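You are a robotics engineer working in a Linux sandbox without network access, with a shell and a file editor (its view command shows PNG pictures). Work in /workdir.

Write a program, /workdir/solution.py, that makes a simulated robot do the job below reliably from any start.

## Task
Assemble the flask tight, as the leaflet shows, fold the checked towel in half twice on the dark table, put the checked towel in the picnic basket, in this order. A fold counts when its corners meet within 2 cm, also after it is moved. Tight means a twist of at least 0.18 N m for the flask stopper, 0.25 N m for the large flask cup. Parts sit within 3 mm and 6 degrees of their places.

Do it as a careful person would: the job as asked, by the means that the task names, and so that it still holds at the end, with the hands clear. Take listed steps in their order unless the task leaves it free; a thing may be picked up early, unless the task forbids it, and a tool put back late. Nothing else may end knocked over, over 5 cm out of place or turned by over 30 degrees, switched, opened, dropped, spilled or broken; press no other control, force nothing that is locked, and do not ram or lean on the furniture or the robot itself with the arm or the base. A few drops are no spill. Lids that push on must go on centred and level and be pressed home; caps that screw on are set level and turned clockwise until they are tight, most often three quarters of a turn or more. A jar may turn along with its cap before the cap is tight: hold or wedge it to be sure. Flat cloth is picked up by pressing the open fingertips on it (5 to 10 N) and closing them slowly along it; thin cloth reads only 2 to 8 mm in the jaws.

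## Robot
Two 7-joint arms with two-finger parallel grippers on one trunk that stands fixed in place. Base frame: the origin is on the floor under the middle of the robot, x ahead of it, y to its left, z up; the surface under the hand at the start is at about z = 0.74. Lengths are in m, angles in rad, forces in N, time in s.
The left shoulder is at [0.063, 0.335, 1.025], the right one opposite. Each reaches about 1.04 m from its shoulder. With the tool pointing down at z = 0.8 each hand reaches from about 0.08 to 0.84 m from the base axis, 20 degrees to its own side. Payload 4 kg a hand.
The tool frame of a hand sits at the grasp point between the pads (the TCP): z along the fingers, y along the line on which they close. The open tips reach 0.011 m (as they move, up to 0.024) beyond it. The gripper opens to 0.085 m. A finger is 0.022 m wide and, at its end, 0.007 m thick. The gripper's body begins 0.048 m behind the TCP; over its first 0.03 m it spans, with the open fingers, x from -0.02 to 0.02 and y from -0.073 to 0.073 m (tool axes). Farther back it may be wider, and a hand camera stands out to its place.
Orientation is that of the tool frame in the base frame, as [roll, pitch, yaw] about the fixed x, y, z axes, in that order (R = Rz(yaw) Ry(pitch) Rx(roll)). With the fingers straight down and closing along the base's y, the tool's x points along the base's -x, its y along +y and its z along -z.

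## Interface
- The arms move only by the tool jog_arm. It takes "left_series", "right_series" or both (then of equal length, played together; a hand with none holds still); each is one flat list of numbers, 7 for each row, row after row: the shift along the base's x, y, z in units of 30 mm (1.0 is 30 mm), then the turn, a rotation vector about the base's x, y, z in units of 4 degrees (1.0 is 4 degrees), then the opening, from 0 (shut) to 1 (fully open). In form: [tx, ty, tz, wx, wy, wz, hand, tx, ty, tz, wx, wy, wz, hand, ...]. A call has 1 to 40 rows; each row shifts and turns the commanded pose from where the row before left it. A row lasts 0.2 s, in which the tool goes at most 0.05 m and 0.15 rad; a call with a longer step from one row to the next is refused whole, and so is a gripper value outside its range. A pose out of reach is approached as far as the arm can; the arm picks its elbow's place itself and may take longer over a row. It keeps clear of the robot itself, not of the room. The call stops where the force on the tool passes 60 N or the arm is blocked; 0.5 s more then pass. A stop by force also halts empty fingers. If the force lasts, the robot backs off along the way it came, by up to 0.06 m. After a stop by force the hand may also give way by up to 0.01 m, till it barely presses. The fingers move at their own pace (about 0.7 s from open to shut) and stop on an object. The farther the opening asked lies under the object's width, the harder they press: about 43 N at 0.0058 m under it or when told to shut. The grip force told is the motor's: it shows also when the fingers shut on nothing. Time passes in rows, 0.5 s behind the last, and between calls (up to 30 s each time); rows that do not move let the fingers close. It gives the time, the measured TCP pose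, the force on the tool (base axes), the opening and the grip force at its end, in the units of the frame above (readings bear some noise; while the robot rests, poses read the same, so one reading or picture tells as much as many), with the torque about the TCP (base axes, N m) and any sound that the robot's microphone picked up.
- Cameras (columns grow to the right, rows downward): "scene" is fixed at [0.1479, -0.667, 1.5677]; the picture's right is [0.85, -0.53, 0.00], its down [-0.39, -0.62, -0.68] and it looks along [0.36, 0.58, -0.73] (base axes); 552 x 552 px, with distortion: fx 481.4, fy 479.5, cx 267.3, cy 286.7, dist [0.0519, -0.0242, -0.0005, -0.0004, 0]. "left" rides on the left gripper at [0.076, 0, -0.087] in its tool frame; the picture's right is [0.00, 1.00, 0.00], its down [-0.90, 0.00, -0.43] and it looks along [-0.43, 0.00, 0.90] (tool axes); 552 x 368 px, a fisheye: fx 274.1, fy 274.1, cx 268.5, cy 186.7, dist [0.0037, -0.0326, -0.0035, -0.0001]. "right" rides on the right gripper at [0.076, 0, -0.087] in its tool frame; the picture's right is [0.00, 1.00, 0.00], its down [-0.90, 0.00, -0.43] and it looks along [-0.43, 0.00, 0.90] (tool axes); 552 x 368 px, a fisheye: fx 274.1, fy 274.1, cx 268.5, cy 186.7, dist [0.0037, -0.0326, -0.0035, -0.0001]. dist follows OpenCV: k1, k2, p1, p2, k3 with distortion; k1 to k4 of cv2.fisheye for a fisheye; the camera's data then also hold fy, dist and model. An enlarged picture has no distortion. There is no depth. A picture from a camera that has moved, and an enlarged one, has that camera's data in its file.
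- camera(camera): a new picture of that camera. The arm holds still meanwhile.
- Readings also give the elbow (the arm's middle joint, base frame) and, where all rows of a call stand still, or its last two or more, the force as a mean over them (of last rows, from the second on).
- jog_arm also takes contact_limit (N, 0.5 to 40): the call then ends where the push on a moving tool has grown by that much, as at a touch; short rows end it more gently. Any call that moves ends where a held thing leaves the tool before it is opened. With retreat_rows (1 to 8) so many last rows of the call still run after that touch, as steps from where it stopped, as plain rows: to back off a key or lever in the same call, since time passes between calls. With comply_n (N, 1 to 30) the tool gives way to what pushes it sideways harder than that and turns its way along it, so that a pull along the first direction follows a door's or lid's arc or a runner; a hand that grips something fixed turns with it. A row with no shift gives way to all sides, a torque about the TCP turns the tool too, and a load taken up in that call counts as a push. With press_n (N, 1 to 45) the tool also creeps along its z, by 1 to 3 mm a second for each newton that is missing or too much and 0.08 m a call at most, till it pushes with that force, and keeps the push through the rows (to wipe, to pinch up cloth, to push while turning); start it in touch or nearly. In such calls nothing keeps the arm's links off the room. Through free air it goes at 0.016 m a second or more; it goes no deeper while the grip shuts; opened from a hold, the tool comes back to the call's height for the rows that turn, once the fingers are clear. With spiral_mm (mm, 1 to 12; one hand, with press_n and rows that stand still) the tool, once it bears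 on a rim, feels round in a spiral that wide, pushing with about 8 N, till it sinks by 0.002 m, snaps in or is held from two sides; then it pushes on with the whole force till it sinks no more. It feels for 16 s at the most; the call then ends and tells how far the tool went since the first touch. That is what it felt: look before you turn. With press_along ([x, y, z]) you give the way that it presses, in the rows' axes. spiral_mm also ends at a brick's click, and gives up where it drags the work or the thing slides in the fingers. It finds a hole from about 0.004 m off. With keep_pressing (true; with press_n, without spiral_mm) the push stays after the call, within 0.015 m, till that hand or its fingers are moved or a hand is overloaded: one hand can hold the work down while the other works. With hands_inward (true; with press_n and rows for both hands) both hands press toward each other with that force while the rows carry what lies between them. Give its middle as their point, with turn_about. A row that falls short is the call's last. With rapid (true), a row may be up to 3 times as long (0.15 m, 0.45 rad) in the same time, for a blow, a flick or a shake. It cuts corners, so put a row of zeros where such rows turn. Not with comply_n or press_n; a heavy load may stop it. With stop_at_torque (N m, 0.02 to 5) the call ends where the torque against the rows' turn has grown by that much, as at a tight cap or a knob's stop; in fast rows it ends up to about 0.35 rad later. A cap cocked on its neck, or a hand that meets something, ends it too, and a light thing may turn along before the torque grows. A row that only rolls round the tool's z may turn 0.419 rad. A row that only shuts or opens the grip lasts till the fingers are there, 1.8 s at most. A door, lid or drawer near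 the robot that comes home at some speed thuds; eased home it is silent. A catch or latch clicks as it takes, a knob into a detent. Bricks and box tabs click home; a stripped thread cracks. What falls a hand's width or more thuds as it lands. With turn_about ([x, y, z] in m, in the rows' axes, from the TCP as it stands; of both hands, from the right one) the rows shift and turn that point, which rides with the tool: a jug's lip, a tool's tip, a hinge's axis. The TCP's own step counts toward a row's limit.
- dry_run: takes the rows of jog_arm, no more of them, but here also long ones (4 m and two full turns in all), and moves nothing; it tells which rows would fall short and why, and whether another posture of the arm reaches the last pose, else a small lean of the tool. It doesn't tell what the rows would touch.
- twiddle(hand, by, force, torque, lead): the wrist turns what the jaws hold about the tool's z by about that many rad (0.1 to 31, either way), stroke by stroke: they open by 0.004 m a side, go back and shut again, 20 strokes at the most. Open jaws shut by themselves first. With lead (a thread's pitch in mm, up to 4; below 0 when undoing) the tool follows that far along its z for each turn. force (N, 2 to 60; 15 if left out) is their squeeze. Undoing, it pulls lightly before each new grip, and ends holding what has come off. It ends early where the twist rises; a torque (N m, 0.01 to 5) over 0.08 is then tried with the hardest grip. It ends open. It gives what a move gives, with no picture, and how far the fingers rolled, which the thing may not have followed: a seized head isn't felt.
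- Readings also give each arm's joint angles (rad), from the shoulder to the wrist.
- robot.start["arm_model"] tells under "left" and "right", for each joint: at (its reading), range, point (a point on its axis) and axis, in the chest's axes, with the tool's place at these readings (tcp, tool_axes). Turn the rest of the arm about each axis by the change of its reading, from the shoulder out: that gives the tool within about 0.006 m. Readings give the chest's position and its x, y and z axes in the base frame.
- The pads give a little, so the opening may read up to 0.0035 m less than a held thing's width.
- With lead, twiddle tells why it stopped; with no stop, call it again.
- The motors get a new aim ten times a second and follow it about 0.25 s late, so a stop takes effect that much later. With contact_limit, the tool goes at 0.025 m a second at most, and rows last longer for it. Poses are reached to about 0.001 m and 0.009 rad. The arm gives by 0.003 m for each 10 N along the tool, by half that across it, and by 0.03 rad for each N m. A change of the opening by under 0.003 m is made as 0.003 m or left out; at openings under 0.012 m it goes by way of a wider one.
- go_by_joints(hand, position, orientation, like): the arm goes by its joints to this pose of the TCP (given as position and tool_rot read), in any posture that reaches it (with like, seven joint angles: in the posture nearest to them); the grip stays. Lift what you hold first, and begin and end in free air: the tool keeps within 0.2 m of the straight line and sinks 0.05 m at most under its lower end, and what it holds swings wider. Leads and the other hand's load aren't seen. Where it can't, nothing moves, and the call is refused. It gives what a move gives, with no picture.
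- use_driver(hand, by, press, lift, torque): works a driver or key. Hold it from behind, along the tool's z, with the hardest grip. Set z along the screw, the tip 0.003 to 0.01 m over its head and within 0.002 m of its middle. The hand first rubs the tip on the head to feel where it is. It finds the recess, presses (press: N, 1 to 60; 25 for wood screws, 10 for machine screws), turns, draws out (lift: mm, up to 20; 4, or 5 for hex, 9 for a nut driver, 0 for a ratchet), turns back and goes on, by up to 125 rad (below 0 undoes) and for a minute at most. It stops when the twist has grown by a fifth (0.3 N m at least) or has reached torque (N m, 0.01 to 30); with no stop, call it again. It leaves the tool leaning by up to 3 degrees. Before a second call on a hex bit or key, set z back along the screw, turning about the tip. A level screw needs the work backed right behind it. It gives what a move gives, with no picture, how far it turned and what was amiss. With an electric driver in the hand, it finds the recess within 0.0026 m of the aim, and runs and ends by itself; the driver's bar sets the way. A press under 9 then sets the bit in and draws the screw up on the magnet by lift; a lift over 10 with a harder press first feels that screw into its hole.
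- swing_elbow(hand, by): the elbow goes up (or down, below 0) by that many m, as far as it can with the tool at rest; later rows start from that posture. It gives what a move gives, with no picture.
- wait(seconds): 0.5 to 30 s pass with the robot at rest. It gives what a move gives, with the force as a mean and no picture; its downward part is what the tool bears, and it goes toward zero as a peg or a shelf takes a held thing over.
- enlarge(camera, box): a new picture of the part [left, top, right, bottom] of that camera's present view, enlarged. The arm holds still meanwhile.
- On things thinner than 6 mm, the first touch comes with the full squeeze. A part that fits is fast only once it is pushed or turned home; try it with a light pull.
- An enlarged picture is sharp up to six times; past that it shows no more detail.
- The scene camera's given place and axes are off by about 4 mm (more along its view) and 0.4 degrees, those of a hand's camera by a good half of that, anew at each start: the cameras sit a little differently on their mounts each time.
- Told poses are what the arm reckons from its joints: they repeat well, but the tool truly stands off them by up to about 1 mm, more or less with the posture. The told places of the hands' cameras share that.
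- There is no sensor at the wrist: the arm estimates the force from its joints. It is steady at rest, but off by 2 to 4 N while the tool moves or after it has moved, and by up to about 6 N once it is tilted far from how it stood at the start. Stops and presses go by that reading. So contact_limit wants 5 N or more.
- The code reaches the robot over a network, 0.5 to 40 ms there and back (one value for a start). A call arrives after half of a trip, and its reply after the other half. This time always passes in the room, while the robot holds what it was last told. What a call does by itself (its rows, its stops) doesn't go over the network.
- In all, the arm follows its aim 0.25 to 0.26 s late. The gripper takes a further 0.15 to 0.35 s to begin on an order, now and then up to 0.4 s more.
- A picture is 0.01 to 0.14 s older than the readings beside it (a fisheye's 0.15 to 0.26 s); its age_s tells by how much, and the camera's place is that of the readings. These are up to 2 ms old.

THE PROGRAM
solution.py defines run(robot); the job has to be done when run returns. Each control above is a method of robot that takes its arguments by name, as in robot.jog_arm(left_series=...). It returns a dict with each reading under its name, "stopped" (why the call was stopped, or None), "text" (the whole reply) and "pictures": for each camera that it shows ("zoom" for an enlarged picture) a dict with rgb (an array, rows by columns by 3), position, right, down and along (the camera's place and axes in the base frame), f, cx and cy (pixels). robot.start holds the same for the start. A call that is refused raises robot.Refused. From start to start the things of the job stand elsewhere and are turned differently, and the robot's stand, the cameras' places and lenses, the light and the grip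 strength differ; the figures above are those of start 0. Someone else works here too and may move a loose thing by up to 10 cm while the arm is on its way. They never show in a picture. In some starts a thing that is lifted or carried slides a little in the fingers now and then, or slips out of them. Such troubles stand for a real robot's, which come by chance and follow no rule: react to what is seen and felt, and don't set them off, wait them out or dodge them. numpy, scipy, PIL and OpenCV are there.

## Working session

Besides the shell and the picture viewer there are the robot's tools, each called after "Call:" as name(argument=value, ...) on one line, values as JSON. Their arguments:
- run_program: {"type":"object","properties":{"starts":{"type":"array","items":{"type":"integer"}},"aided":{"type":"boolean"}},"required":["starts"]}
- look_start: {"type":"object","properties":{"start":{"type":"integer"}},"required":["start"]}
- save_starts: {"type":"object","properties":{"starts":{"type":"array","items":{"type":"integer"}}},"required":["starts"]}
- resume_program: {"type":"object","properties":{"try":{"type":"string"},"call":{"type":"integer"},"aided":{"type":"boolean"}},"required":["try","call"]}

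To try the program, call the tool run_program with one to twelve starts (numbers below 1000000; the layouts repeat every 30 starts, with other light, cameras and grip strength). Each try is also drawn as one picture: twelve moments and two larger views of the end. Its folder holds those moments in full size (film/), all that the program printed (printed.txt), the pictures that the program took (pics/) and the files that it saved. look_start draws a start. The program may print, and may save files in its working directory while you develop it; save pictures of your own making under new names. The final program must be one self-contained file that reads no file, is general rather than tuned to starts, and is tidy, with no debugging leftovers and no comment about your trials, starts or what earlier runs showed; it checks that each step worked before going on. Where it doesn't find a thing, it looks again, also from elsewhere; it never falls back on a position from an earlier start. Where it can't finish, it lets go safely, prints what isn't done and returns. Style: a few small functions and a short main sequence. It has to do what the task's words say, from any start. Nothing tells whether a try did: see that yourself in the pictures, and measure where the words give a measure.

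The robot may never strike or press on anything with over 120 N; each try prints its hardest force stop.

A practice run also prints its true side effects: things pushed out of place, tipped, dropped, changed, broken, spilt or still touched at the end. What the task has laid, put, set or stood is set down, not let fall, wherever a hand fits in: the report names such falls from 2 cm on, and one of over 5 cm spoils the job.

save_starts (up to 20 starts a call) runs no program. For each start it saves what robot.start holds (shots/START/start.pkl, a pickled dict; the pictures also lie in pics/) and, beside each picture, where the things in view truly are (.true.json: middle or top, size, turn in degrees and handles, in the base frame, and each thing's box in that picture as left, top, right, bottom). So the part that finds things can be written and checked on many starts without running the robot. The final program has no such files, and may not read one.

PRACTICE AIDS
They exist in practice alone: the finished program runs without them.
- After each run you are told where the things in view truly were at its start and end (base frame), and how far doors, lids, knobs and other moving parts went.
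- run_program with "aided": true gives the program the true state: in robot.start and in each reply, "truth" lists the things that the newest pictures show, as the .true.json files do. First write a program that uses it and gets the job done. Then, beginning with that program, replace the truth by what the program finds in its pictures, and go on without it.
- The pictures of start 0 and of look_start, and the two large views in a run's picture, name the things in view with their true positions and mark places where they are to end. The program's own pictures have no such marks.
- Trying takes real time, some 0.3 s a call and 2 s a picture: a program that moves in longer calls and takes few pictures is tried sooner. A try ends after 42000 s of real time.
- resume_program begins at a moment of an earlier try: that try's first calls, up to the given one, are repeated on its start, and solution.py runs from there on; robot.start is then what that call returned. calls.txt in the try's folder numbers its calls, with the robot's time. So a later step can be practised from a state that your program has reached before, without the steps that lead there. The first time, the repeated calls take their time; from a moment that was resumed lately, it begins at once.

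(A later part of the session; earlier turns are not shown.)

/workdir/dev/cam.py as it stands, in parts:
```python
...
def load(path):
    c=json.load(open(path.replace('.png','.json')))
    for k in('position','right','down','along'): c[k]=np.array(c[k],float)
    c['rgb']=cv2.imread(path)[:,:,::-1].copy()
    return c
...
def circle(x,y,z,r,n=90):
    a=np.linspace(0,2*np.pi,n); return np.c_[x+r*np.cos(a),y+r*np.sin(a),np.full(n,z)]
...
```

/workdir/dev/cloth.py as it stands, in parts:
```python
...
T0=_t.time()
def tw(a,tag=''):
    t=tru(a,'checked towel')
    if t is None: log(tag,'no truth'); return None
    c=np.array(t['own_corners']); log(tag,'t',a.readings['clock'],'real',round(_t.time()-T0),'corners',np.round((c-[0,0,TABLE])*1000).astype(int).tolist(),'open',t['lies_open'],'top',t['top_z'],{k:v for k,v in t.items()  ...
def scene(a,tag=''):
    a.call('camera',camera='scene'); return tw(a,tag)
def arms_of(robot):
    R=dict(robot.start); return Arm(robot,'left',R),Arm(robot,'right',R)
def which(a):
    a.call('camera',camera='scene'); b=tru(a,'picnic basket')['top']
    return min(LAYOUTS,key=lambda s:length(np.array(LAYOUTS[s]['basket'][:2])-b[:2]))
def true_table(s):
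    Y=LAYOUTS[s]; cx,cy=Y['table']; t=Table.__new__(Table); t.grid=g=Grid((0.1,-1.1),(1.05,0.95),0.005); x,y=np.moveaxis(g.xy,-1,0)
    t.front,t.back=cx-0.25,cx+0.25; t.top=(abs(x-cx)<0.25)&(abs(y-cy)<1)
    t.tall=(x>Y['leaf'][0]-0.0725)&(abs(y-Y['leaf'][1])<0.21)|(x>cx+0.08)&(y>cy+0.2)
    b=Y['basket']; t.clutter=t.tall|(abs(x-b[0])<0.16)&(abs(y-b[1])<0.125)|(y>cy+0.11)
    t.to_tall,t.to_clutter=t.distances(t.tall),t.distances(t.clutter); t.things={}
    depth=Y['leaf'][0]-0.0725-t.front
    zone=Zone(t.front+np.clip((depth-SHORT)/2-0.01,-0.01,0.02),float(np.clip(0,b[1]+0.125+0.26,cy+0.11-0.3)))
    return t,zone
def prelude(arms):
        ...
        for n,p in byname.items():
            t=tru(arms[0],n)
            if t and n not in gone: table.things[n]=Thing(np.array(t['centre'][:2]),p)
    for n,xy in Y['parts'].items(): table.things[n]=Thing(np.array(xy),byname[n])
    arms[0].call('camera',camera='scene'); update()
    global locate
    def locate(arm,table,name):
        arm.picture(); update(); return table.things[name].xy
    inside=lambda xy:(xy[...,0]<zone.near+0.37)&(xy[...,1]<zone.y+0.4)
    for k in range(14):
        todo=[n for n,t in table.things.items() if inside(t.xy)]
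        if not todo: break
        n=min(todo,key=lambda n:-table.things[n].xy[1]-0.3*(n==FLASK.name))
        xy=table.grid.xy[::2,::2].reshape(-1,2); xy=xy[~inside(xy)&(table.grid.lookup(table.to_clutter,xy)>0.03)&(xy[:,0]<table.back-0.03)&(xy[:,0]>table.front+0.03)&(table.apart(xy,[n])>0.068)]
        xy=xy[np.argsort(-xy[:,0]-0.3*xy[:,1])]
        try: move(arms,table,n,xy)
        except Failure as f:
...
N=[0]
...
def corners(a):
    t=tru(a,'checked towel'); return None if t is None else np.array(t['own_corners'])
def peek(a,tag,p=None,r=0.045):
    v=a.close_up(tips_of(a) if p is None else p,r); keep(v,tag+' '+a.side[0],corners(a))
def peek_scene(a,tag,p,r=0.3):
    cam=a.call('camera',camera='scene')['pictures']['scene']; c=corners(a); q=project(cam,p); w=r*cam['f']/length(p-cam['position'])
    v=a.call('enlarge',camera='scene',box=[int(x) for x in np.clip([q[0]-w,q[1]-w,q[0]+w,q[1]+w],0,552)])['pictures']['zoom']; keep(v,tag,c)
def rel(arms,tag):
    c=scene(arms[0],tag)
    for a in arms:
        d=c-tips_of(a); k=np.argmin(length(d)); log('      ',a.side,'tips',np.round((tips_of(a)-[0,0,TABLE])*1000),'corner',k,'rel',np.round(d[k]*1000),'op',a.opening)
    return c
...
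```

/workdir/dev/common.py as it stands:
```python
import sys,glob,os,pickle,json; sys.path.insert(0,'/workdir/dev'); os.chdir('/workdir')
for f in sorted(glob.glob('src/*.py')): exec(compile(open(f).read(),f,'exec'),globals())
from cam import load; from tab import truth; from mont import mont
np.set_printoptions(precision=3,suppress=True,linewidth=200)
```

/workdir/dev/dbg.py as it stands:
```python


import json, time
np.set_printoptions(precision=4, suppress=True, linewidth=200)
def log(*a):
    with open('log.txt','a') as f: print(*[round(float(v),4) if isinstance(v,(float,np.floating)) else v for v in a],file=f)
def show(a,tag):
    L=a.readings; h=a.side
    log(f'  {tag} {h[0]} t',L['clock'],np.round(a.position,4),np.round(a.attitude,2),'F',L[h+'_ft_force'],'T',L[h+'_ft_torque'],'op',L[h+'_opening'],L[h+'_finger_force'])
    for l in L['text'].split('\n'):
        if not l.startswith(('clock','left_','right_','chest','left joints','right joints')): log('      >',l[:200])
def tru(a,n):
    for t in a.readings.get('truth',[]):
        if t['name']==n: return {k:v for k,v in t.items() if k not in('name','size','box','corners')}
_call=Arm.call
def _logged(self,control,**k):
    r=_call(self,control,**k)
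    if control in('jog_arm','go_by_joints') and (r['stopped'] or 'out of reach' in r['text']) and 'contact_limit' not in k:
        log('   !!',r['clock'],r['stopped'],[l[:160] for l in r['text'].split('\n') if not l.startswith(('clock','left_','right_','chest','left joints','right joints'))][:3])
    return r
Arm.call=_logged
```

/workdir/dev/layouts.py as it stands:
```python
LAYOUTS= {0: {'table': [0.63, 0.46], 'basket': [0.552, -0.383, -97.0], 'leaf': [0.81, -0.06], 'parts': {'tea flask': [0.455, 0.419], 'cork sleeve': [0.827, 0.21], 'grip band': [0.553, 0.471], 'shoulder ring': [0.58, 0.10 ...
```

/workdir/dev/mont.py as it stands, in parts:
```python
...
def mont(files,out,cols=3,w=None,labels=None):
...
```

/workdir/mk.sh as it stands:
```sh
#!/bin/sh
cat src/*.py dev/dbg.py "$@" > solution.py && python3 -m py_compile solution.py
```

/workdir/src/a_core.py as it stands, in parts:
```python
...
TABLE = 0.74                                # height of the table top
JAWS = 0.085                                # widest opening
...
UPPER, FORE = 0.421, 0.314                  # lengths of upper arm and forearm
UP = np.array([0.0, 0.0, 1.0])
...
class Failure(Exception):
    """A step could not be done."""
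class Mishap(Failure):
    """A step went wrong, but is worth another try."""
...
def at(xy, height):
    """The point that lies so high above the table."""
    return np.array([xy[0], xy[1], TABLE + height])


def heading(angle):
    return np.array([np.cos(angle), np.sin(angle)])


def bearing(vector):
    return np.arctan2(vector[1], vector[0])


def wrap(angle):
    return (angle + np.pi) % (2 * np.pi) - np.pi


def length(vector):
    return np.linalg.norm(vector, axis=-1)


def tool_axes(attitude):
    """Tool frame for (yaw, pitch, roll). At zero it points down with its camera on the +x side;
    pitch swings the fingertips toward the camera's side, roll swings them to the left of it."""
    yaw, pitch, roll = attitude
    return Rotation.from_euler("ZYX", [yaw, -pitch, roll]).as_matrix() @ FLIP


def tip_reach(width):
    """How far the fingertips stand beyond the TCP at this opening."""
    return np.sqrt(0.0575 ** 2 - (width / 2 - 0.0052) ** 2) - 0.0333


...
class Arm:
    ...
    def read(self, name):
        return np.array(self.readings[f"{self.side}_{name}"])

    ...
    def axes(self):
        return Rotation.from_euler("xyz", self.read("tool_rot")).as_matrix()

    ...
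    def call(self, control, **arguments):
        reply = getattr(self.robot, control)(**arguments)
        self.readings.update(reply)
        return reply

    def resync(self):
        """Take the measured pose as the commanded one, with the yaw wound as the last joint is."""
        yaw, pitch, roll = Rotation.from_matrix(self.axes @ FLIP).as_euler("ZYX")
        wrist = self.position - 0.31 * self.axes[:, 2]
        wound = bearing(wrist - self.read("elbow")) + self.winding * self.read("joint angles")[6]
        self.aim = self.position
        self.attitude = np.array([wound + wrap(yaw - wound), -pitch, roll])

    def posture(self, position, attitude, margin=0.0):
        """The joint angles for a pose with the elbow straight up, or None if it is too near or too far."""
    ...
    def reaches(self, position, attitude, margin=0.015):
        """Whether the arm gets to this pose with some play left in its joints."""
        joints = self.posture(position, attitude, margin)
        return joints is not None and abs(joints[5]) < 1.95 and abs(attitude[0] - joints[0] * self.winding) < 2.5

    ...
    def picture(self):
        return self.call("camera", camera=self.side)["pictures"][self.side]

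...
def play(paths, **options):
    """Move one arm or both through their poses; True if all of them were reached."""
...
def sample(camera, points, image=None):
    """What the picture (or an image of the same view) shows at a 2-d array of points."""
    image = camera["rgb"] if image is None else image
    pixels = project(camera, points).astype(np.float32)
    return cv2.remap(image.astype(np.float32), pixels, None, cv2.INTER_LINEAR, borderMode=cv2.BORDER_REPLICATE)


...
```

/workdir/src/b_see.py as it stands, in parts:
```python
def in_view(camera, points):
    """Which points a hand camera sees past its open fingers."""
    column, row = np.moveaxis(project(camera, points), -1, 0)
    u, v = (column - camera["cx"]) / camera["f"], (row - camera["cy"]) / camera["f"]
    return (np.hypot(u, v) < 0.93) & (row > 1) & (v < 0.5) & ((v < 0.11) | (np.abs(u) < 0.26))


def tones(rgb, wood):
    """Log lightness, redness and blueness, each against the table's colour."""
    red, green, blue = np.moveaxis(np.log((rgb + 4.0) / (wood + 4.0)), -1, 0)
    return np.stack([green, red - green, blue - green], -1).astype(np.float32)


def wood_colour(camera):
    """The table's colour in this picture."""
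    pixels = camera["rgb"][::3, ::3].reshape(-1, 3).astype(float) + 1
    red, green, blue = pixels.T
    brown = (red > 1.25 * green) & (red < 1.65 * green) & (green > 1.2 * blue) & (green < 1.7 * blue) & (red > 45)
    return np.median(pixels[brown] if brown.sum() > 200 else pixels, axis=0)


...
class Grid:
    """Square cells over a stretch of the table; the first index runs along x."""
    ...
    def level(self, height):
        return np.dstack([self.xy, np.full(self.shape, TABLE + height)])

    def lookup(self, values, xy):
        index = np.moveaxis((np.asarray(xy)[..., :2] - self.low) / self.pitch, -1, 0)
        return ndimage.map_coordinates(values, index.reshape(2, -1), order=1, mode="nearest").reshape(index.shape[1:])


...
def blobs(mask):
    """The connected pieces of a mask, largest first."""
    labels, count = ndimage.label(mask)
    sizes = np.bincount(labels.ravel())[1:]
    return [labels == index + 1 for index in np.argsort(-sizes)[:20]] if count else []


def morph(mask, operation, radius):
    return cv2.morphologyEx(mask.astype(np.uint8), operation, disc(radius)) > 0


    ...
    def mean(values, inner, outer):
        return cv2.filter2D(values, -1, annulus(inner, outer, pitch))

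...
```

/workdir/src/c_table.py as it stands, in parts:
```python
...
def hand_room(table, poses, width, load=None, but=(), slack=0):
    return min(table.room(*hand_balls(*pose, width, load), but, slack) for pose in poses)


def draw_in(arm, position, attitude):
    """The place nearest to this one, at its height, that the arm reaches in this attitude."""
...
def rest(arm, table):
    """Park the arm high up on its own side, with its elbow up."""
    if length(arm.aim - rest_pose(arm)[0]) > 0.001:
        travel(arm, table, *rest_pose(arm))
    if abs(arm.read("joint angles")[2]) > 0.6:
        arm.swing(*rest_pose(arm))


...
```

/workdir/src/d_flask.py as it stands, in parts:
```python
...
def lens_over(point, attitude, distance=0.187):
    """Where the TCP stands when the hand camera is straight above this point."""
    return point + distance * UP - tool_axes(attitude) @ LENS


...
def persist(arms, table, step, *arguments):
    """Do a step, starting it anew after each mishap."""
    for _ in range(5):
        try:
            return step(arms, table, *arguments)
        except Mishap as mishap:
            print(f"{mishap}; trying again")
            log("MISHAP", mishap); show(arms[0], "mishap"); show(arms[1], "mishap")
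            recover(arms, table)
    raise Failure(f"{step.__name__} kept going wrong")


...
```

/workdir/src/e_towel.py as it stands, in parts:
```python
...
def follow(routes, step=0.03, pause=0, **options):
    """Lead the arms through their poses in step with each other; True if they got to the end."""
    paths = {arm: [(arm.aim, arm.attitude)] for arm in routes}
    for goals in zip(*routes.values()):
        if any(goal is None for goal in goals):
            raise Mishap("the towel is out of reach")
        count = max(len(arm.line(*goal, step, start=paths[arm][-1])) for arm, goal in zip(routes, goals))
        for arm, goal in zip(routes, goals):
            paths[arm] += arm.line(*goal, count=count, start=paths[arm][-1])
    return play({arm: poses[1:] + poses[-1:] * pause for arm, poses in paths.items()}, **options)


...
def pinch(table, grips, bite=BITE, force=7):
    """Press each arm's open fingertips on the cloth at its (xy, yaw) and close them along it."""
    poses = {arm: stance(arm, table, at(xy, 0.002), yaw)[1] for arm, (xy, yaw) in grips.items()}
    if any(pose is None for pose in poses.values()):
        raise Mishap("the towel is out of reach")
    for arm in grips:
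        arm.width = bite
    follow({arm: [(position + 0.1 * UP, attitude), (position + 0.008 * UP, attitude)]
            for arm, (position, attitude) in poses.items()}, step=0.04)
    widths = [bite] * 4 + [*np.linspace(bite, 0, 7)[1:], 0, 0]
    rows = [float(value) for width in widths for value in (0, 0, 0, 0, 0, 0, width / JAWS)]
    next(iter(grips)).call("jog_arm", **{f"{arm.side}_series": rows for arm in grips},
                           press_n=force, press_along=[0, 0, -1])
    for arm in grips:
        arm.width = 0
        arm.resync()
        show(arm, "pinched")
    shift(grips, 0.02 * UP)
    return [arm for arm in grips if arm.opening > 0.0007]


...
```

View /workdir/pics/m.png

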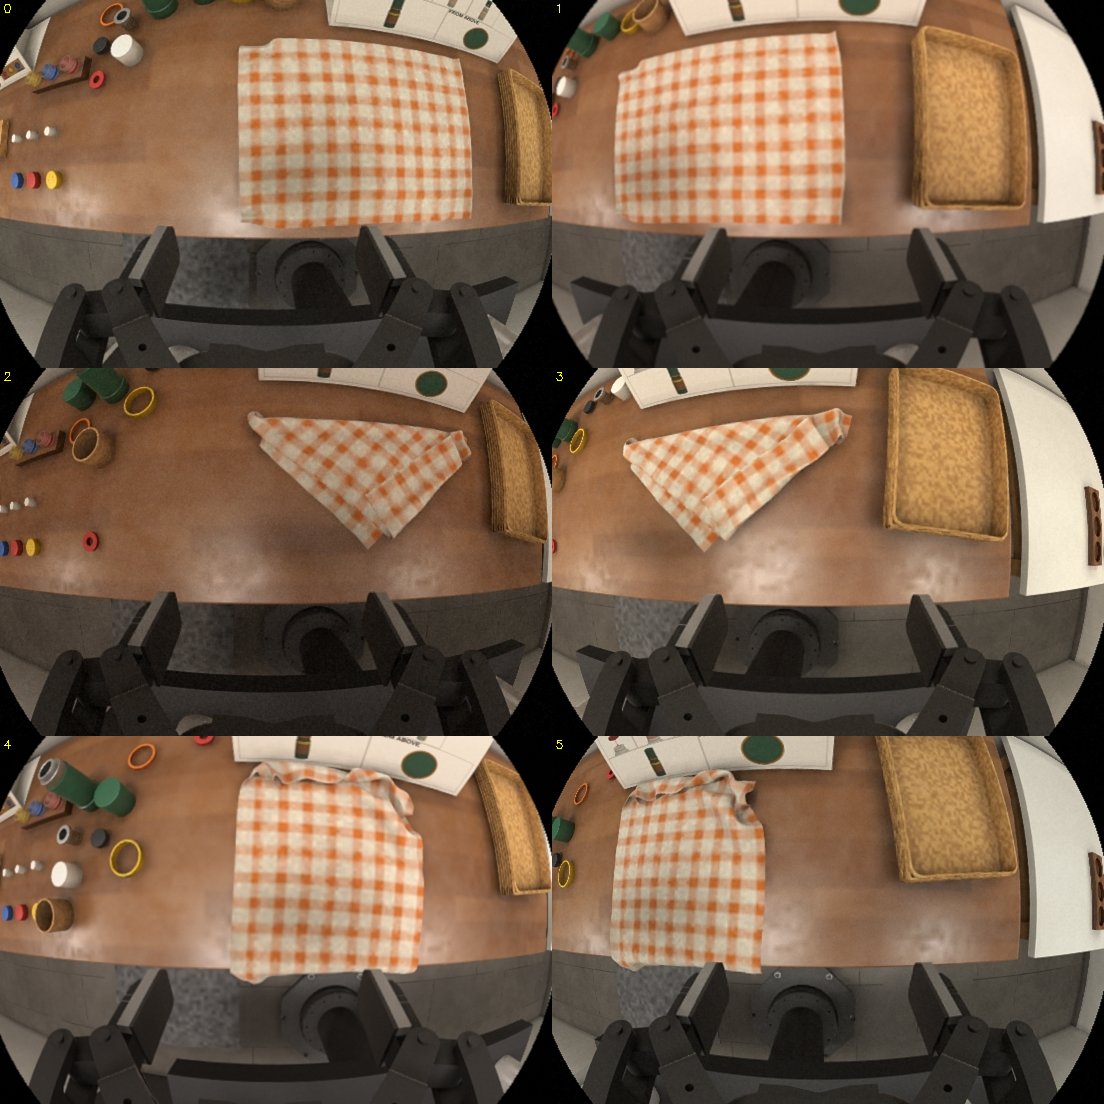

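```bash
cd /workdir && cp src/e_towel.py dev/old_e_towel.py && cat > src/e_cloth.py <<'EOF'


# ---------------------------------------------------------------- seeing the towel

LONG, SHORT = 0.43, 0.313                   # the towel's sides
Zone = namedtuple("Zone", "far y")          # where the towel is worked on: its far limit and its middle


def look_down(arms, table, zone):
    """Pictures from both hands, high over the near and the far part of the zone, so that no glare is in all."""
    for arm in arms:
        arm.width = JAWS
    follow({arm: [(draw_in(arm, at(arm.aim, max(arm.aim[2] - TABLE, 0.2)), arm.attitude), arm.attitude)]
            for arm in arms}, step=0.045)
    views = []
    for ahead, pitch in ((0.07, 0.4), (0.24, 0)):
        attitude = np.array([0, pitch, 0])
        follow({arm: [(lens_over(at((table.front + ahead, zone.y - 0.17 * arm.winding), 0), attitude, 0.42), attitude)]
                for arm in arms}, step=0.045, pause=3)
        views += [arm.picture() for arm in arms]
    return views


class Outline:
    """The towel as seen from above: the cells that it covers, and which way its checks run."""

    def __init__(self, views, table, zone):
        self.grid = grid = Grid((table.front - 0.05, zone.y - 0.62), (table.front + 0.45, zone.y + 0.45), 0.002)
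        points = grid.level(0.003)
        seen = np.array([in_view(view, points) for view in views]) & (grid.lookup(grid.xy[..., 0], grid.xy) > 0)
        seen &= table.grid.lookup(table.to_tall, grid.xy) > 0.003
        light, red, blue = np.moveaxis([tones(cv2.blur(sample(view, points), (2, 2)), wood_colour(view))
                                        for view in views], -1, 0)
        orange = np.minimum(red - 0.09, -blue - 0.12) / 0.1
        cream = np.minimum((-red - 0.14) / 0.1, (light + 0.3) / 0.2)
        cloth = np.where(seen, np.max([orange, cream, (light - 0.22) / 0.2], 0), 9)
        cloth = np.take_along_axis(np.sort(cloth, 0), (seen.sum(0) > 2).astype(int)[None], 0)[0]
        dots, ground = ((seen & (tone > 0.4) & (light > -0.3)).sum(0) > 0.3 * seen.sum(0) for tone in (orange, cream))
        cloth = (cloth > 0) & seen.any(0) & morph(dots, cv2.MORPH_DILATE, 21) & morph(ground, cv2.MORPH_DILATE, 16)
        pieces = blobs(morph(morph(cloth, cv2.MORPH_CLOSE, 3), cv2.MORPH_OPEN, 2))
        if not pieces or pieces[0].sum() * grid.pitch ** 2 < 0.004:
            raise Mishap("the towel is not to be seen")
        self.mask = ndimage.binary_fill_holes(pieces[0])
        self.area = self.mask.sum() * grid.pitch ** 2
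        self.depth = (ndimage.distance_transform_edt(self.mask) - ndimage.distance_transform_edt(~self.mask)) * grid.pitch
        slopes = [ndimage.gaussian_filter(red, (0, 1.5, 1.5), order=(0, *order)) for order in ((1, 0), (0, 1))]
        slope = ((slopes[0] + 1j * slopes[1]) * seen * (self.depth > 0.008))
        self.grain = ndimage.gaussian_filter((slope ** 4 / (np.abs(slope) ** 2 + 1e-9)).sum(0), 7)
        cells = cv2.findNonZero(self.mask.astype(np.uint8))
        self.vertices = self.places(cv2.approxPolyDP(cv2.convexHull(cells), 4, True))
        box = self.places(cv2.boxPoints(cv2.minAreaRect(cells)))
        self.centre = box.mean(0)
        self.ahead = max(box - np.roll(box, 1, 0), key=lambda side: side[0] / length(side))
        self.ahead /= length(self.ahead)
        self.left = heading(bearing(self.ahead) + np.pi / 2)
        self.size = np.ptp(box @ np.transpose([self.ahead, self.left]), axis=0)

    def places(self, cells):
        return self.grid.low + cells.reshape(-1, 2)[:, ::-1] * self.grid.pitch

    def edge(self, start, direction):
        """Where a ray from this place leaves the towel."""
        across = np.multiply.outer(np.linspace(-0.02, 0.02, 11), heading(bearing(direction) + np.pi / 2))
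        rays = start + across[:, None] + np.multiply.outer(np.arange(0.0005, 0.3, 0.001), direction)
        return start + direction * 0.001 * np.median((self.grid.lookup(self.depth, rays) > 0).sum(1))

    def inside(self, xy, inset, front):
        """The place nearest to this one that lies so far inside the towel, on the table."""
        places = self.grid.xy[(self.depth >= min(inset, self.depth.max())) & (self.grid.xy[..., 0] > front + 0.022)]
        if not len(places):
            raise Failure("the towel hangs off the table")
        return places[np.argmin(length(places - xy))]

    def hem_likeness(self, first, second):
        """How much the line between two vertices looks like a long hem: its length, its course and the checks."""
        line = np.linspace(first, second, 13)[2:-2]
        grain = self.grid.lookup(self.grain, line)
        along = np.mean(np.cos(np.angle(grain) - 4 * bearing(second - first)))
        astray = np.mean(np.abs(self.grid.lookup(self.depth, line)))
        return along - abs(length(second - first) - 0.42) / 0.08 - astray / 0.03

    def missing(self, ahead, left):
        """How far the towel stays away from a corner of the box round it."""
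        corner = self.centre + (ahead * self.size[0] * self.ahead + left * self.size[1] * self.left) / 2
        return -float(self.grid.lookup(self.depth, corner))


def see_towel(arms, table, zone):
    views = look_down(arms, table, zone)
    outline = Outline(views, table, zone)
    record(arms, views, table, zone, outline)
    return outline


# ---------------------------------------------------------------- handling cloth

BITE = 0.036                                # how much cloth a pinch gathers
ABREAST = -np.pi / 2                        # bearing from the left hand to the right one when they are side by side
TILTS = sorted(((pitch, roll) for pitch in np.arange(-0.9, 1, 0.1) for roll in np.arange(-0.9, 1, 0.1)),
               key=lambda tilt: np.hypot(*tilt))[:250]


def tips_of(arm):
    return arm.position + tip_reach(arm.width) * arm.axes[:, 2]


def stance(arm, table, tips, yaw, pitch=0):
    """The pose that puts the shut fingertips at this point, as near to this yaw and pitch as can be, or None."""
    for turn in (0, 0.3, -0.3, 0.7, -0.7, 1.2, -1.2):
        for tilt in TILTS:
            attitude = np.array([yaw + turn, pitch + tilt[0], tilt[1]])
            position = tips + 0.011 * abs(np.sin(attitude[1])) * UP - tip_reach(0) * tool_axes(attitude)[:, 2]
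            if arm.reaches(position, attitude) and hand_room(table, [(position, attitude)], BITE) > 0.003:
                return position, attitude
    return None


def follow(routes, step=0.03, pause=0, **options):
    """Lead the arms through their poses in step with each other; True if they got to the end."""
    paths = {arm: [(arm.aim, arm.attitude)] for arm in routes}
    for goals in zip(*routes.values()):
        if any(goal is None for goal in goals):
            raise Mishap("the towel is out of reach")
        count = max(len(arm.line(*goal, step, start=paths[arm][-1])) for arm, goal in zip(routes, goals))
        for arm, goal in zip(routes, goals):
            paths[arm] += arm.line(*goal, count=count, start=paths[arm][-1])
    return play({arm: poses[1:] + poses[-1:] * pause for arm, poses in paths.items()}, **options)


def lift(arms, height, **options):
    return follow({arm: [(arm.aim + height * UP, arm.attitude)] for arm in arms}, **options)


def arms_gap(poses):
    """The least distance between the middle lines of the two forearms and hands in these poses."""
    lines = []
    for arm, (position, attitude) in poses.items():
        along = tool_axes(attitude)[:, 2]
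        wrist, lean = position - 0.31 * along, arm.posture(position, attitude)[1]
        elbow = arm.shoulder + UPPER * np.append(np.sin(lean) * heading(bearing(wrist - arm.shoulder)), np.cos(lean))
        lines.append(np.vstack([np.linspace(elbow, wrist, 9), np.linspace(wrist, position - 0.1 * along, 6)]))
    return length(lines[0][:, None] - lines[1]).min()


def holding(arms):
    return [arm for arm in arms if arm.width == 0 and arm.opening > 0.0008]


def pinch(poses, bite=BITE):
    """Come from each arm's own side, press the open fingertips on the cloth and close them along it."""
    if any(pose is None for pose in poses.values()):
        raise Mishap("the towel is out of reach")
    for arm in poses:
        arm.width = bite
    ways = {arm: [(draw_in(arm, position + [0, -0.07 * arm.winding, 0.17], attitude), attitude),
                  (position + 0.09 * UP, attitude)] for arm, (position, attitude) in poses.items()}
    if not follow(ways, step=0.045):
        raise Mishap("the hands were stopped on their way to the towel")
    follow({arm: [(position + 0.01 * UP, attitude)] for arm, (position, attitude) in poses.items()}, pause=1)
    widths = [bite] * 4 + [*np.arange(bite - 0.007, 0.002, -0.007), 0, 0, 0]
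    rows = [float(value) for width in widths for value in (0, 0, 0, 0, 0, 0, width / JAWS)]
    next(iter(poses)).call("jog_arm", **{f"{arm.side}_series": rows for arm in poses},
                           press_n=7, press_along=[0, 0, -1])
    for arm in poses:
        arm.width = 0
        arm.resync()
    st(poses, "closed")
    lift(poses, 0.003, pause=2)
    lift(poses, 0.03, step=0.015, pause=1)
    st(poses, "lifted")
    return holding(poses)


def release(arms, width=0.022):
    for arm in arms:
        arm.width = width
    lift(arms, 0)
    lift(arms, 0.07, step=0.02)


class Carrier:
    """Two hands that hold the towel between them and turn with it."""

    def __init__(self, arms, table, pitches=(0, 0)):
        self.arms, self.table, self.pitches = arms, table, pitches
        self.yaws = [arm.attitude[0] - self.axis for arm in arms]
        self.span = self.distance

    @property
    def middle(self):
        return np.mean([tips_of(arm)[:2] for arm in self.arms], 0)

    @property
    def distance(self):
        return length(tips_of(self.arms[1]) - tips_of(self.arms[0]))

    @property
    def axis(self):
        return ABREAST + wrap(bearing(tips_of(self.arms[1]) - tips_of(self.arms[0])) - ABREAST)

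    def go(self, stations, **options):
        """Lead the hands through (middle, height, axis) stations; True if they got to the end."""
        return follow({arm: [stance(arm, self.table, at(middle + side * self.span * heading(axis), height),
                                    yaw + axis, pitch) for middle, height, axis in stations]
                       for arm, side, yaw, pitch in zip(self.arms, (-0.5, 0.5), self.yaws, self.pitches)}, **options)

    def carry(self, stations, **options):
        if not self.go(stations, **options) or len(holding(self.arms)) < 2:
            raise Mishap("the towel did not follow both hands")

    def stretch(self, zone):
        """Lift the towel over the zone and draw the hands apart till it is taut."""
        over = np.array([self.table.front + 0.12, zone.y])
        self.span -= 0.01
        self.carry([(self.middle, 0.2, (self.axis + ABREAST) / 2), (over, 0.38, ABREAST)], step=0.04)
        self.span = 0.53
        self.go([(over, 0.38, ABREAST)], contact_limit=5)
        self.span = self.distance - 0.008
        st(self.arms, f"taut {self.span:.3f}")

    def lay(self, zone, hang, end, height=0.004):
        """Let the towel hang before the table and draw it up over the edge, which smooths it, as far as x = end."""
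        front = self.table.front
        self.carry([(np.array([x, zone.y]), z, ABREAST) for x, z in
                    ((front - 0.03, hang + 0.02), (front - 0.035, 0.45 * hang), (front + 0.05, 0.06),
                     (end - 0.03, height + 0.02), (end, height))])
        rel(self.arms, "laid")
        release(self.arms)


def trail(arm, other, table, zone):
    """Lay the towel out with one hand, from that arm's side of the zone to the other."""
    rest(other, table)
    x = table.front + 0.15
    stations = [(tips_of(arm), 0.25)] + [((x, zone.y + arm.winding * y), z) for y, z in
                                         ((-0.2, 0.46), (-0.1, 0.4), (0.17, 0.06), (0.24, 0.015))]
    follow({arm: [stance(arm, table, at(xy, z), bearing(xy[:2] - arm.shoulder[:2])) for xy, z in stations]}, step=0.04)
    release([arm])
    rest(arm, table)
EOF
cat > src/f_towel.py <<'EOF'


# ---------------------------------------------------------------- spreading, folding and packing the towel

def lies_flat(outline):
    """Whether the towel lies open and square, its near corners clean; the far hem may be turned back."""
    depth, width = outline.size
    return (abs(width - LONG) < 0.014 and SHORT - 0.055 < depth < SHORT + 0.015 and outline.area > 0.95 * depth * width
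            and all(outline.missing(-1, side) < 0.014 and outline.missing(1, side) < 0.03 for side in (1, -1)))


def hem_poses(arms, table, outline, first, second):
    """Poses in which the hands pinch the towel at two vertices, the left one's first; None if they can't."""
    axis = bearing(second - first)
    inward = heading(axis + np.pi / 2) * np.sign(heading(axis + np.pi / 2) @ (outline.centre - first))
    yaws = (axis, axis + np.pi) if length(second - first) > 0.32 else (axis + np.pi / 2,) * 2
    poses = {arm: stance(arm, table, at(outline.inside(vertex + 0.006 * inward, 0.015, table.front), 0), yaw)
             for arm, vertex, yaw in zip(arms, (first, second), yaws)}
    if any(pose is None or length(pose[1][1:]) > 0.55 for pose in poses.values()) or arms_gap(poses) < 0.16:
        return None
    return poses


def spread_once(arms, table, zone, outline, luck):
    """Take the towel by the ends of a long hem, or what comes nearest to that, and lay it out anew."""
    pairs = [(first, second) for first in outline.vertices for second in outline.vertices
             if first[1] - second[1] > 0.25 * length(first - second) > 0.04]
    pairs.sort(key=lambda pair: pair[0][0] + pair[1][0] - outline.hem_likeness(*pair) + luck())
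    log("pairs", [(np.round(p, 2).ravel().tolist(), round(outline.hem_likeness(*p), 2)) for p in pairs[:3]])
    poses = next(filter(None, (hem_poses(arms, table, outline, *pair) for pair in pairs[:6])), None)
    if poses is None:
        tip = max(outline.vertices, key=lambda vertex: length(vertex - outline.centre) + 0.1 * luck())
        xy = outline.inside(tip, 0.02, table.front)
        arm, other = sorted(arms, key=lambda arm: length(xy - arm.shoulder[:2]))
        rest(other, table)
        poses = {arm: stance(arm, table, at(xy, 0), bearing(xy - arm.shoulder[:2]))}
    if len(pinch(poses)) == 2:
        carrier = Carrier(arms, table)
        carrier.stretch(zone)
        if carrier.span > SHORT + 0.03 and len(holding(arms)) == 2:
            carrier.lay(zone, SHORT, zone.far - 0.04)


def shed(arms, table, zone):
    """If a hand still holds the towel, lay it out with that hand; end with both hands open."""
    keeper = holding(arms)[-1:]
    release([arm for arm in arms if arm not in keeper and arm.width == 0], BITE)
    for arm in keeper:
        trail(arm, arms[arms[0] is arm], table, zone)


def spread_out(arms, table, zone):
    """Lay the towel out again and again till it lies flat; returns its outline then."""
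    dice = np.random.default_rng(0)
    for done in range(14):
        try:
            outline = see_towel(arms, table, zone)
            if lies_flat(outline):
                return outline
            spread_once(arms, table, zone, outline, lambda: 0.08 * done * dice.normal())
        except Mishap as mishap:
            print(f"{mishap}; trying again")
            log("MISHAP", mishap)
        shed(arms, table, zone)
    raise Failure("the towel would not lie flat")


def fold_lengthwise(arms, table, zone, outline):
    """Pinch both ends of the long middle line, so that the halves hang together, and lay them down."""
    poses = {}
    for arm, side in zip(arms, (outline.left, -outline.left)):
        middle = outline.edge(outline.centre + 0.17 * side, -outline.ahead) + SHORT / 2 * outline.ahead
        poses[arm] = stance(arm, table, at(outline.edge(middle, side) - 0.014 * side, 0), bearing(-side))
    if len(pinch(poses)) < 2:
        raise Mishap("the fingers did not get the towel")
    carrier = Carrier(arms, table)
    carrier.carry([(carrier.middle, SHORT / 2 + 0.01, carrier.axis)])
    carrier.lay(zone, SHORT / 2, max(zone.far - 0.14, table.front + 0.18), 0.012)


def fold_across(arms, table, zone, outline):
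    """Pinch both ends of the strip's short middle line, turn it in the air and lay it down."""
    near, far = arms if zone.y > 0 else arms[::-1]
    poses, pitches = {}, {near: 0.35, far: -0.1}
    for arm, side in ((near, -outline.ahead), (far, outline.ahead)):
        middle = np.mean([outline.edge(outline.centre + 0.045 * side, end) for end in (outline.left, -outline.left)], 0)
        xy = outline.edge(middle, side) - 0.016 * side
        poses[arm] = stance(arm, table, at(xy, 0), bearing(outline.ahead), pitches[arm])
    log("gap", arms_gap(poses), [p[1] for p in poses.values()])
    if len(pinch(poses, V.get("bite2", 0.042))) < 2:
        raise Mishap("the fingers did not get the towel")
    carrier = Carrier(arms, table, [pitches[arm] for arm in arms])
    carrier.carry([(carrier.middle, LONG / 2 + 0.01, axis) for axis in (carrier.axis, ABREAST)], step=0.025)
    rel(arms, "turned")
    carrier.lay(zone, LONG / 2, min(zone.far - 0.05, table.front + 0.28), 0.015)


def pack(arms, table, outline, basket):
    """Take the folded towel by its open end and lay it in the basket."""
    left, right = arms
    rest(left, table)
    xy = outline.edge(outline.centre, -outline.ahead) + V.get("inset3", 0.02) * outline.ahead
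    if not pinch({right: stance(right, table, at(xy, 0), bearing(outline.left))}, V.get("bite3", 0.046)):
        raise Mishap("the fingers did not get the towel")
    peek(right, "pack", r=0.09)
    centre, angle = basket
    yaw = angle + np.pi / 2
    stations = [(xy + 0.07 * outline.ahead, 0.13), (xy + 0.15 * outline.ahead, 0.28)]
    stations += [(centre + along * heading(angle), z) for along, z in
                 ((0.11, 0.28), (0.11, 0.215), (0.05, 0.17), (-0.07, 0.06), (-0.095, 0.025))]
    follow({right: [stance(right, table, at(xy, z), yaw) for xy, z in stations[:3]]}, pause=2)
    rel([right], "over basket"); peek_scene(right, "hang", tips_of(right) - 0.1 * UP, 0.2)
    follow({right: [stance(right, table, at(xy, z), yaw) for xy, z in stations[3:]]}, step=0.02)
    release([right])
EOF
rm src/e_towel.py; sed -i 's/ & (grid.lookup(grid.xy\[..., 0\], grid.xy) > 0)//' src/e_cloth.py
python3 - <<'EOF'
import re
s=open('/workdir/dev/cloth.py').read()
head=s[:s.index('N=[0]')]
head=head.replace("zone=Zone(t.front+np.clip((depth-SHORT)/2-0.01,-0.01,0.02),float(np.clip(0,b[1]+0.125+0.26,cy+0.11-0.3)))","zone=Zone(t.front+min(depth,0.357),float(np.clip(0,b[1]+0.125+0.26,cy+0.11-0.3)))")
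head=head.replace("(xy[...,0]<zone.near+0.37)","(xy[...,0]<table.front+0.38)")
head=head.replace("log(tag,'t',a.readings['clock'],'real',round(_t.time()-T0),'corners',np.round((c-[0,0,TABLE])*1000).astype(int).tolist(),'open',t['lies_open'],'top',t['top_z'],{k:v for k,v in t.items() if k not in('centre','own_corners','lies_open','top_z')})","log(tag,'t',a.readings['clock'],'real',round(_t.time()-T0),str(np.round((c-[0,0,TABLE])*1000).astype(int).tolist()).replace(' ',''),'open',t['lies_open'],{k:v for k,v in t.items() if k not in('centre','own_corners','lies_open','top_z')} or '')")
peeks=s[s.index('PK=[]'):s.index('def rel(')]
open('/workdir/dev/old_cloth.py','w').write(s)
open('/workdir/dev/cloth.py','w').write(head+peeks+'''
V={}; N=[0]
def rel(arms,tag): return scene(list(arms)[0],'   '+tag)
def st(arms,tag): arms=list(arms); log('   ',tag,arms[0].readings['clock'],*[f"| {a.side[0]} {np.round(1000*(tips_of(a)-[0,0,TABLE])).astype(int)} att {np.round(a.attitude,1)} op {1000*a.opening:.1f} F {float(a.read('finger_force')):.0f}" for a in arms])
def draw(views,o,c=None):
    g=o.grid; P=g.level(0.003); im=np.where((g.xy[...,1]>o.centre[1])[...,None],sample(views[0],P),sample(views[1],P))[...,::-1].astype(np.uint8)
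    im[o.mask&~morph(o.mask,cv2.MORPH_ERODE,1)]=(0,255,0); im=im[::-1,::-1].copy(); px=lambda p:tuple(int(v) for v in (np.array(g.shape)-1-(p[:2]-g.low)/g.pitch)[::-1])
    for p in o.vertices: cv2.circle(im,px(p),2,(0,0,255),-1)
    for k,p in enumerate([] if c is None else c): cv2.circle(im,px(p),3,(255,0,0),1); cv2.putText(im,str(k),(px(p)[0]+5,px(p)[1]),0,0.4,(255,0,0),1)
    m=int(np.clip(px(o.centre)[0],150,im.shape[1]-150)); return im[20:240,m-150:m+150].copy()
def record(arms,views,table,zone,o):
    c=corners(arms[1]); tw(arms[1],'SIGHT %d size %s area %.3f miss %s'%(N[0],np.round(o.size*1000),o.area/LONG/SHORT,[round(1000*o.missing(a,b)) for a in (-1,1) for b in (1,-1)]))
    pickle.dump((views,c,V.get('layout'),tuple(zone)),open('sight%d.pkl'%N[0],'wb')); cv2.imwrite('sight%d.png'%N[0],draw(views,o,c)); N[0]+=1
def resumed(robot):
    arms=arms_of(robot); s=which(arms[0]); table,zone=true_table(s); V['layout']=s; return arms,s,table,zone
def gaps(a):
    c=scene(a,'RESULT'); d=c[:,None]-c; log('   max gap xy %.0f xyz %.0f'%(1000*length(d[...,:2]).max(),1000*length(d).max()),'pairs',[round(1000*length(c[i]-c[j])) for i,j in((0,3),(1,2),(0,1),(3,2))])
''')
EOF
cat > dev/x9.py <<'EOF'
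def run(robot):
    arms,s,table,zone=resumed(robot); L,R=arms; b=LAYOUTS[s]['basket']
    try:
        o=spread_out(arms,table,zone)
        fold_lengthwise(arms,table,zone,o); o=see_towel(arms,table,zone); gaps(L)
        fold_across(arms,table,zone,o); o=see_towel(arms,table,zone); gaps(L); peek(R,'fold2',at(o.centre,0),0.15); peek_scene(L,'fold2',at(o.centre,0),0.18)
        pack(arms,table,o,(np.array(b[:2]),np.radians(b[2]+90))); rest(R,table); gaps(L); peek_scene(L,'end',at(b[:2],0),0.2)
    except Failure as f: log('FAILED',f)
EOF
./mk.sh dev/layouts.py dev/cloth.py dev/x9.py; python3 - <<'EOF'
exec(open('dev/common.py').read()); exec(open('dev/layouts.py').read()); exec(open('dev/cloth.py').read())
import time
ims=[]
for s in (2,5,10,13):
  for k in range(4):
    views,c,front,near,y=pickle.load(open(f'runs/022_start{s}/sight{k}.pkl','rb')); table,zone=true_table(s); t=time.time(); o=Outline(views,table,zone); im=draw(views,o,c)
    pairs=[(a,b) for a in o.vertices for b in o.vertices if a[1]-b[1]>0.25*length(a-b)>0.04]; pairs.sort(key=lambda p:p[0][0]+p[1][0]-o.hem_likeness(*p))
    print(s,k,round(time.time()-t,1),o.size,lies_flat(o),[([int(np.argmin(length(c[:,:2]-q))) for q in p],round(o.hem_likeness(*p),1)) for p in pairs[:3]]); ims.append(im)
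mont(ims,'pics/m.png',4)
EOF
```

```text
2 0 0.1 [0.231 0.17 ] False [([3, 2], np.float64(-2.8)), ([3, 2], np.float64(-3.5)), ([3, 1], np.float64(-3.6))]
2 1 0.1 [0.274 0.313] False [([3, 1], np.float64(-1.2)), ([3, 1], np.float64(-1.3)), ([3, 1], np.float64(-1.4))]
2 2 0.1 [0.327 0.309] False [([3, 1], np.float64(-2.2)), ([3, 1], np.float64(-2.3)), ([2, 0], np.float64(-2.4))]
2 3 0.1 [0.329 0.444] False [([0, 1], np.float64(-1.1)), ([0, 1], np.float64(-1.3)), ([0, 1], np.float64(-1.5))]
5 0 0.1 [0.228 0.178] False [([1, 2], np.float64(-2.6)), ([3, 2], np.float64(-2.8)), ([3, 2], np.float64(-2.8))]
5 1 0.1 [0.246 0.188] False [([0, 3], np.float64(-2.7)), ([3, 1], np.float64(-3.0)), ([0, 2], np.float64(-3.2))]
5 2 0.1 [0.218 0.422] False [([3, 1], np.float64(0.5)), ([3, 1], np.float64(0.4)), ([3, 1], np.float64(0.3))]
5 3 0.1 [0.222 0.425] False [([3, 1], np.float64(0.7)), ([3, 1], np.float64(0.5)), ([3, 1], np.float64(0.3))]
10 0 0.1 [0.244 0.196] False [([3, 1], np.float64(-2.5)), ([0, 3], np.float64(-2.6)), ([1, 2], np.float64(-2.6))]
10 1 0.1 [0.24 0.2 ] False [([0, 3], np.float64(-2.9)), ([3, 1], np.float64(-2.9)), ([0, 2], np.float64(-3.0))]
10 2 0.1 [0.294 0.466] False [([3, 1], np.float64(0.4)), ([3, 2], np.float64(-0.5)), ([3, 2], np.float64(-0.6))]
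10 3 0.1 [0.24  0.462] False [([3, 2], np.float64(-0.6)), ([3, 2], np.float64(-0.8)), ([3, 2], np.float64(-0.9))]
13 0 0.1 [0.221 0.191] False [([3, 2], np.float64(-2.8)), ([0, 3], np.float64(-3.1)), ([3, 1], np.float64(-3.3))]
13 1 0.1 [0.296 0.449] False [([3, 1], np.float64(0.7)), ([3, 1], np.float64(0.6)), ([3, 1], np.float64(0.4))]
13 2 0.1 [0.352 0.372] False [([3, 0], np.float64(-1.7)), ([2, 0], np.float64(-1.3)), ([3, 0], np.float64(-1.7))]
13 3 0.1 [0.287 0.471] False [([3, 1], np.float64(0.4)), ([3, 1], np.float64(0.3)), ([3, 1], np.float64(0.3))]
```

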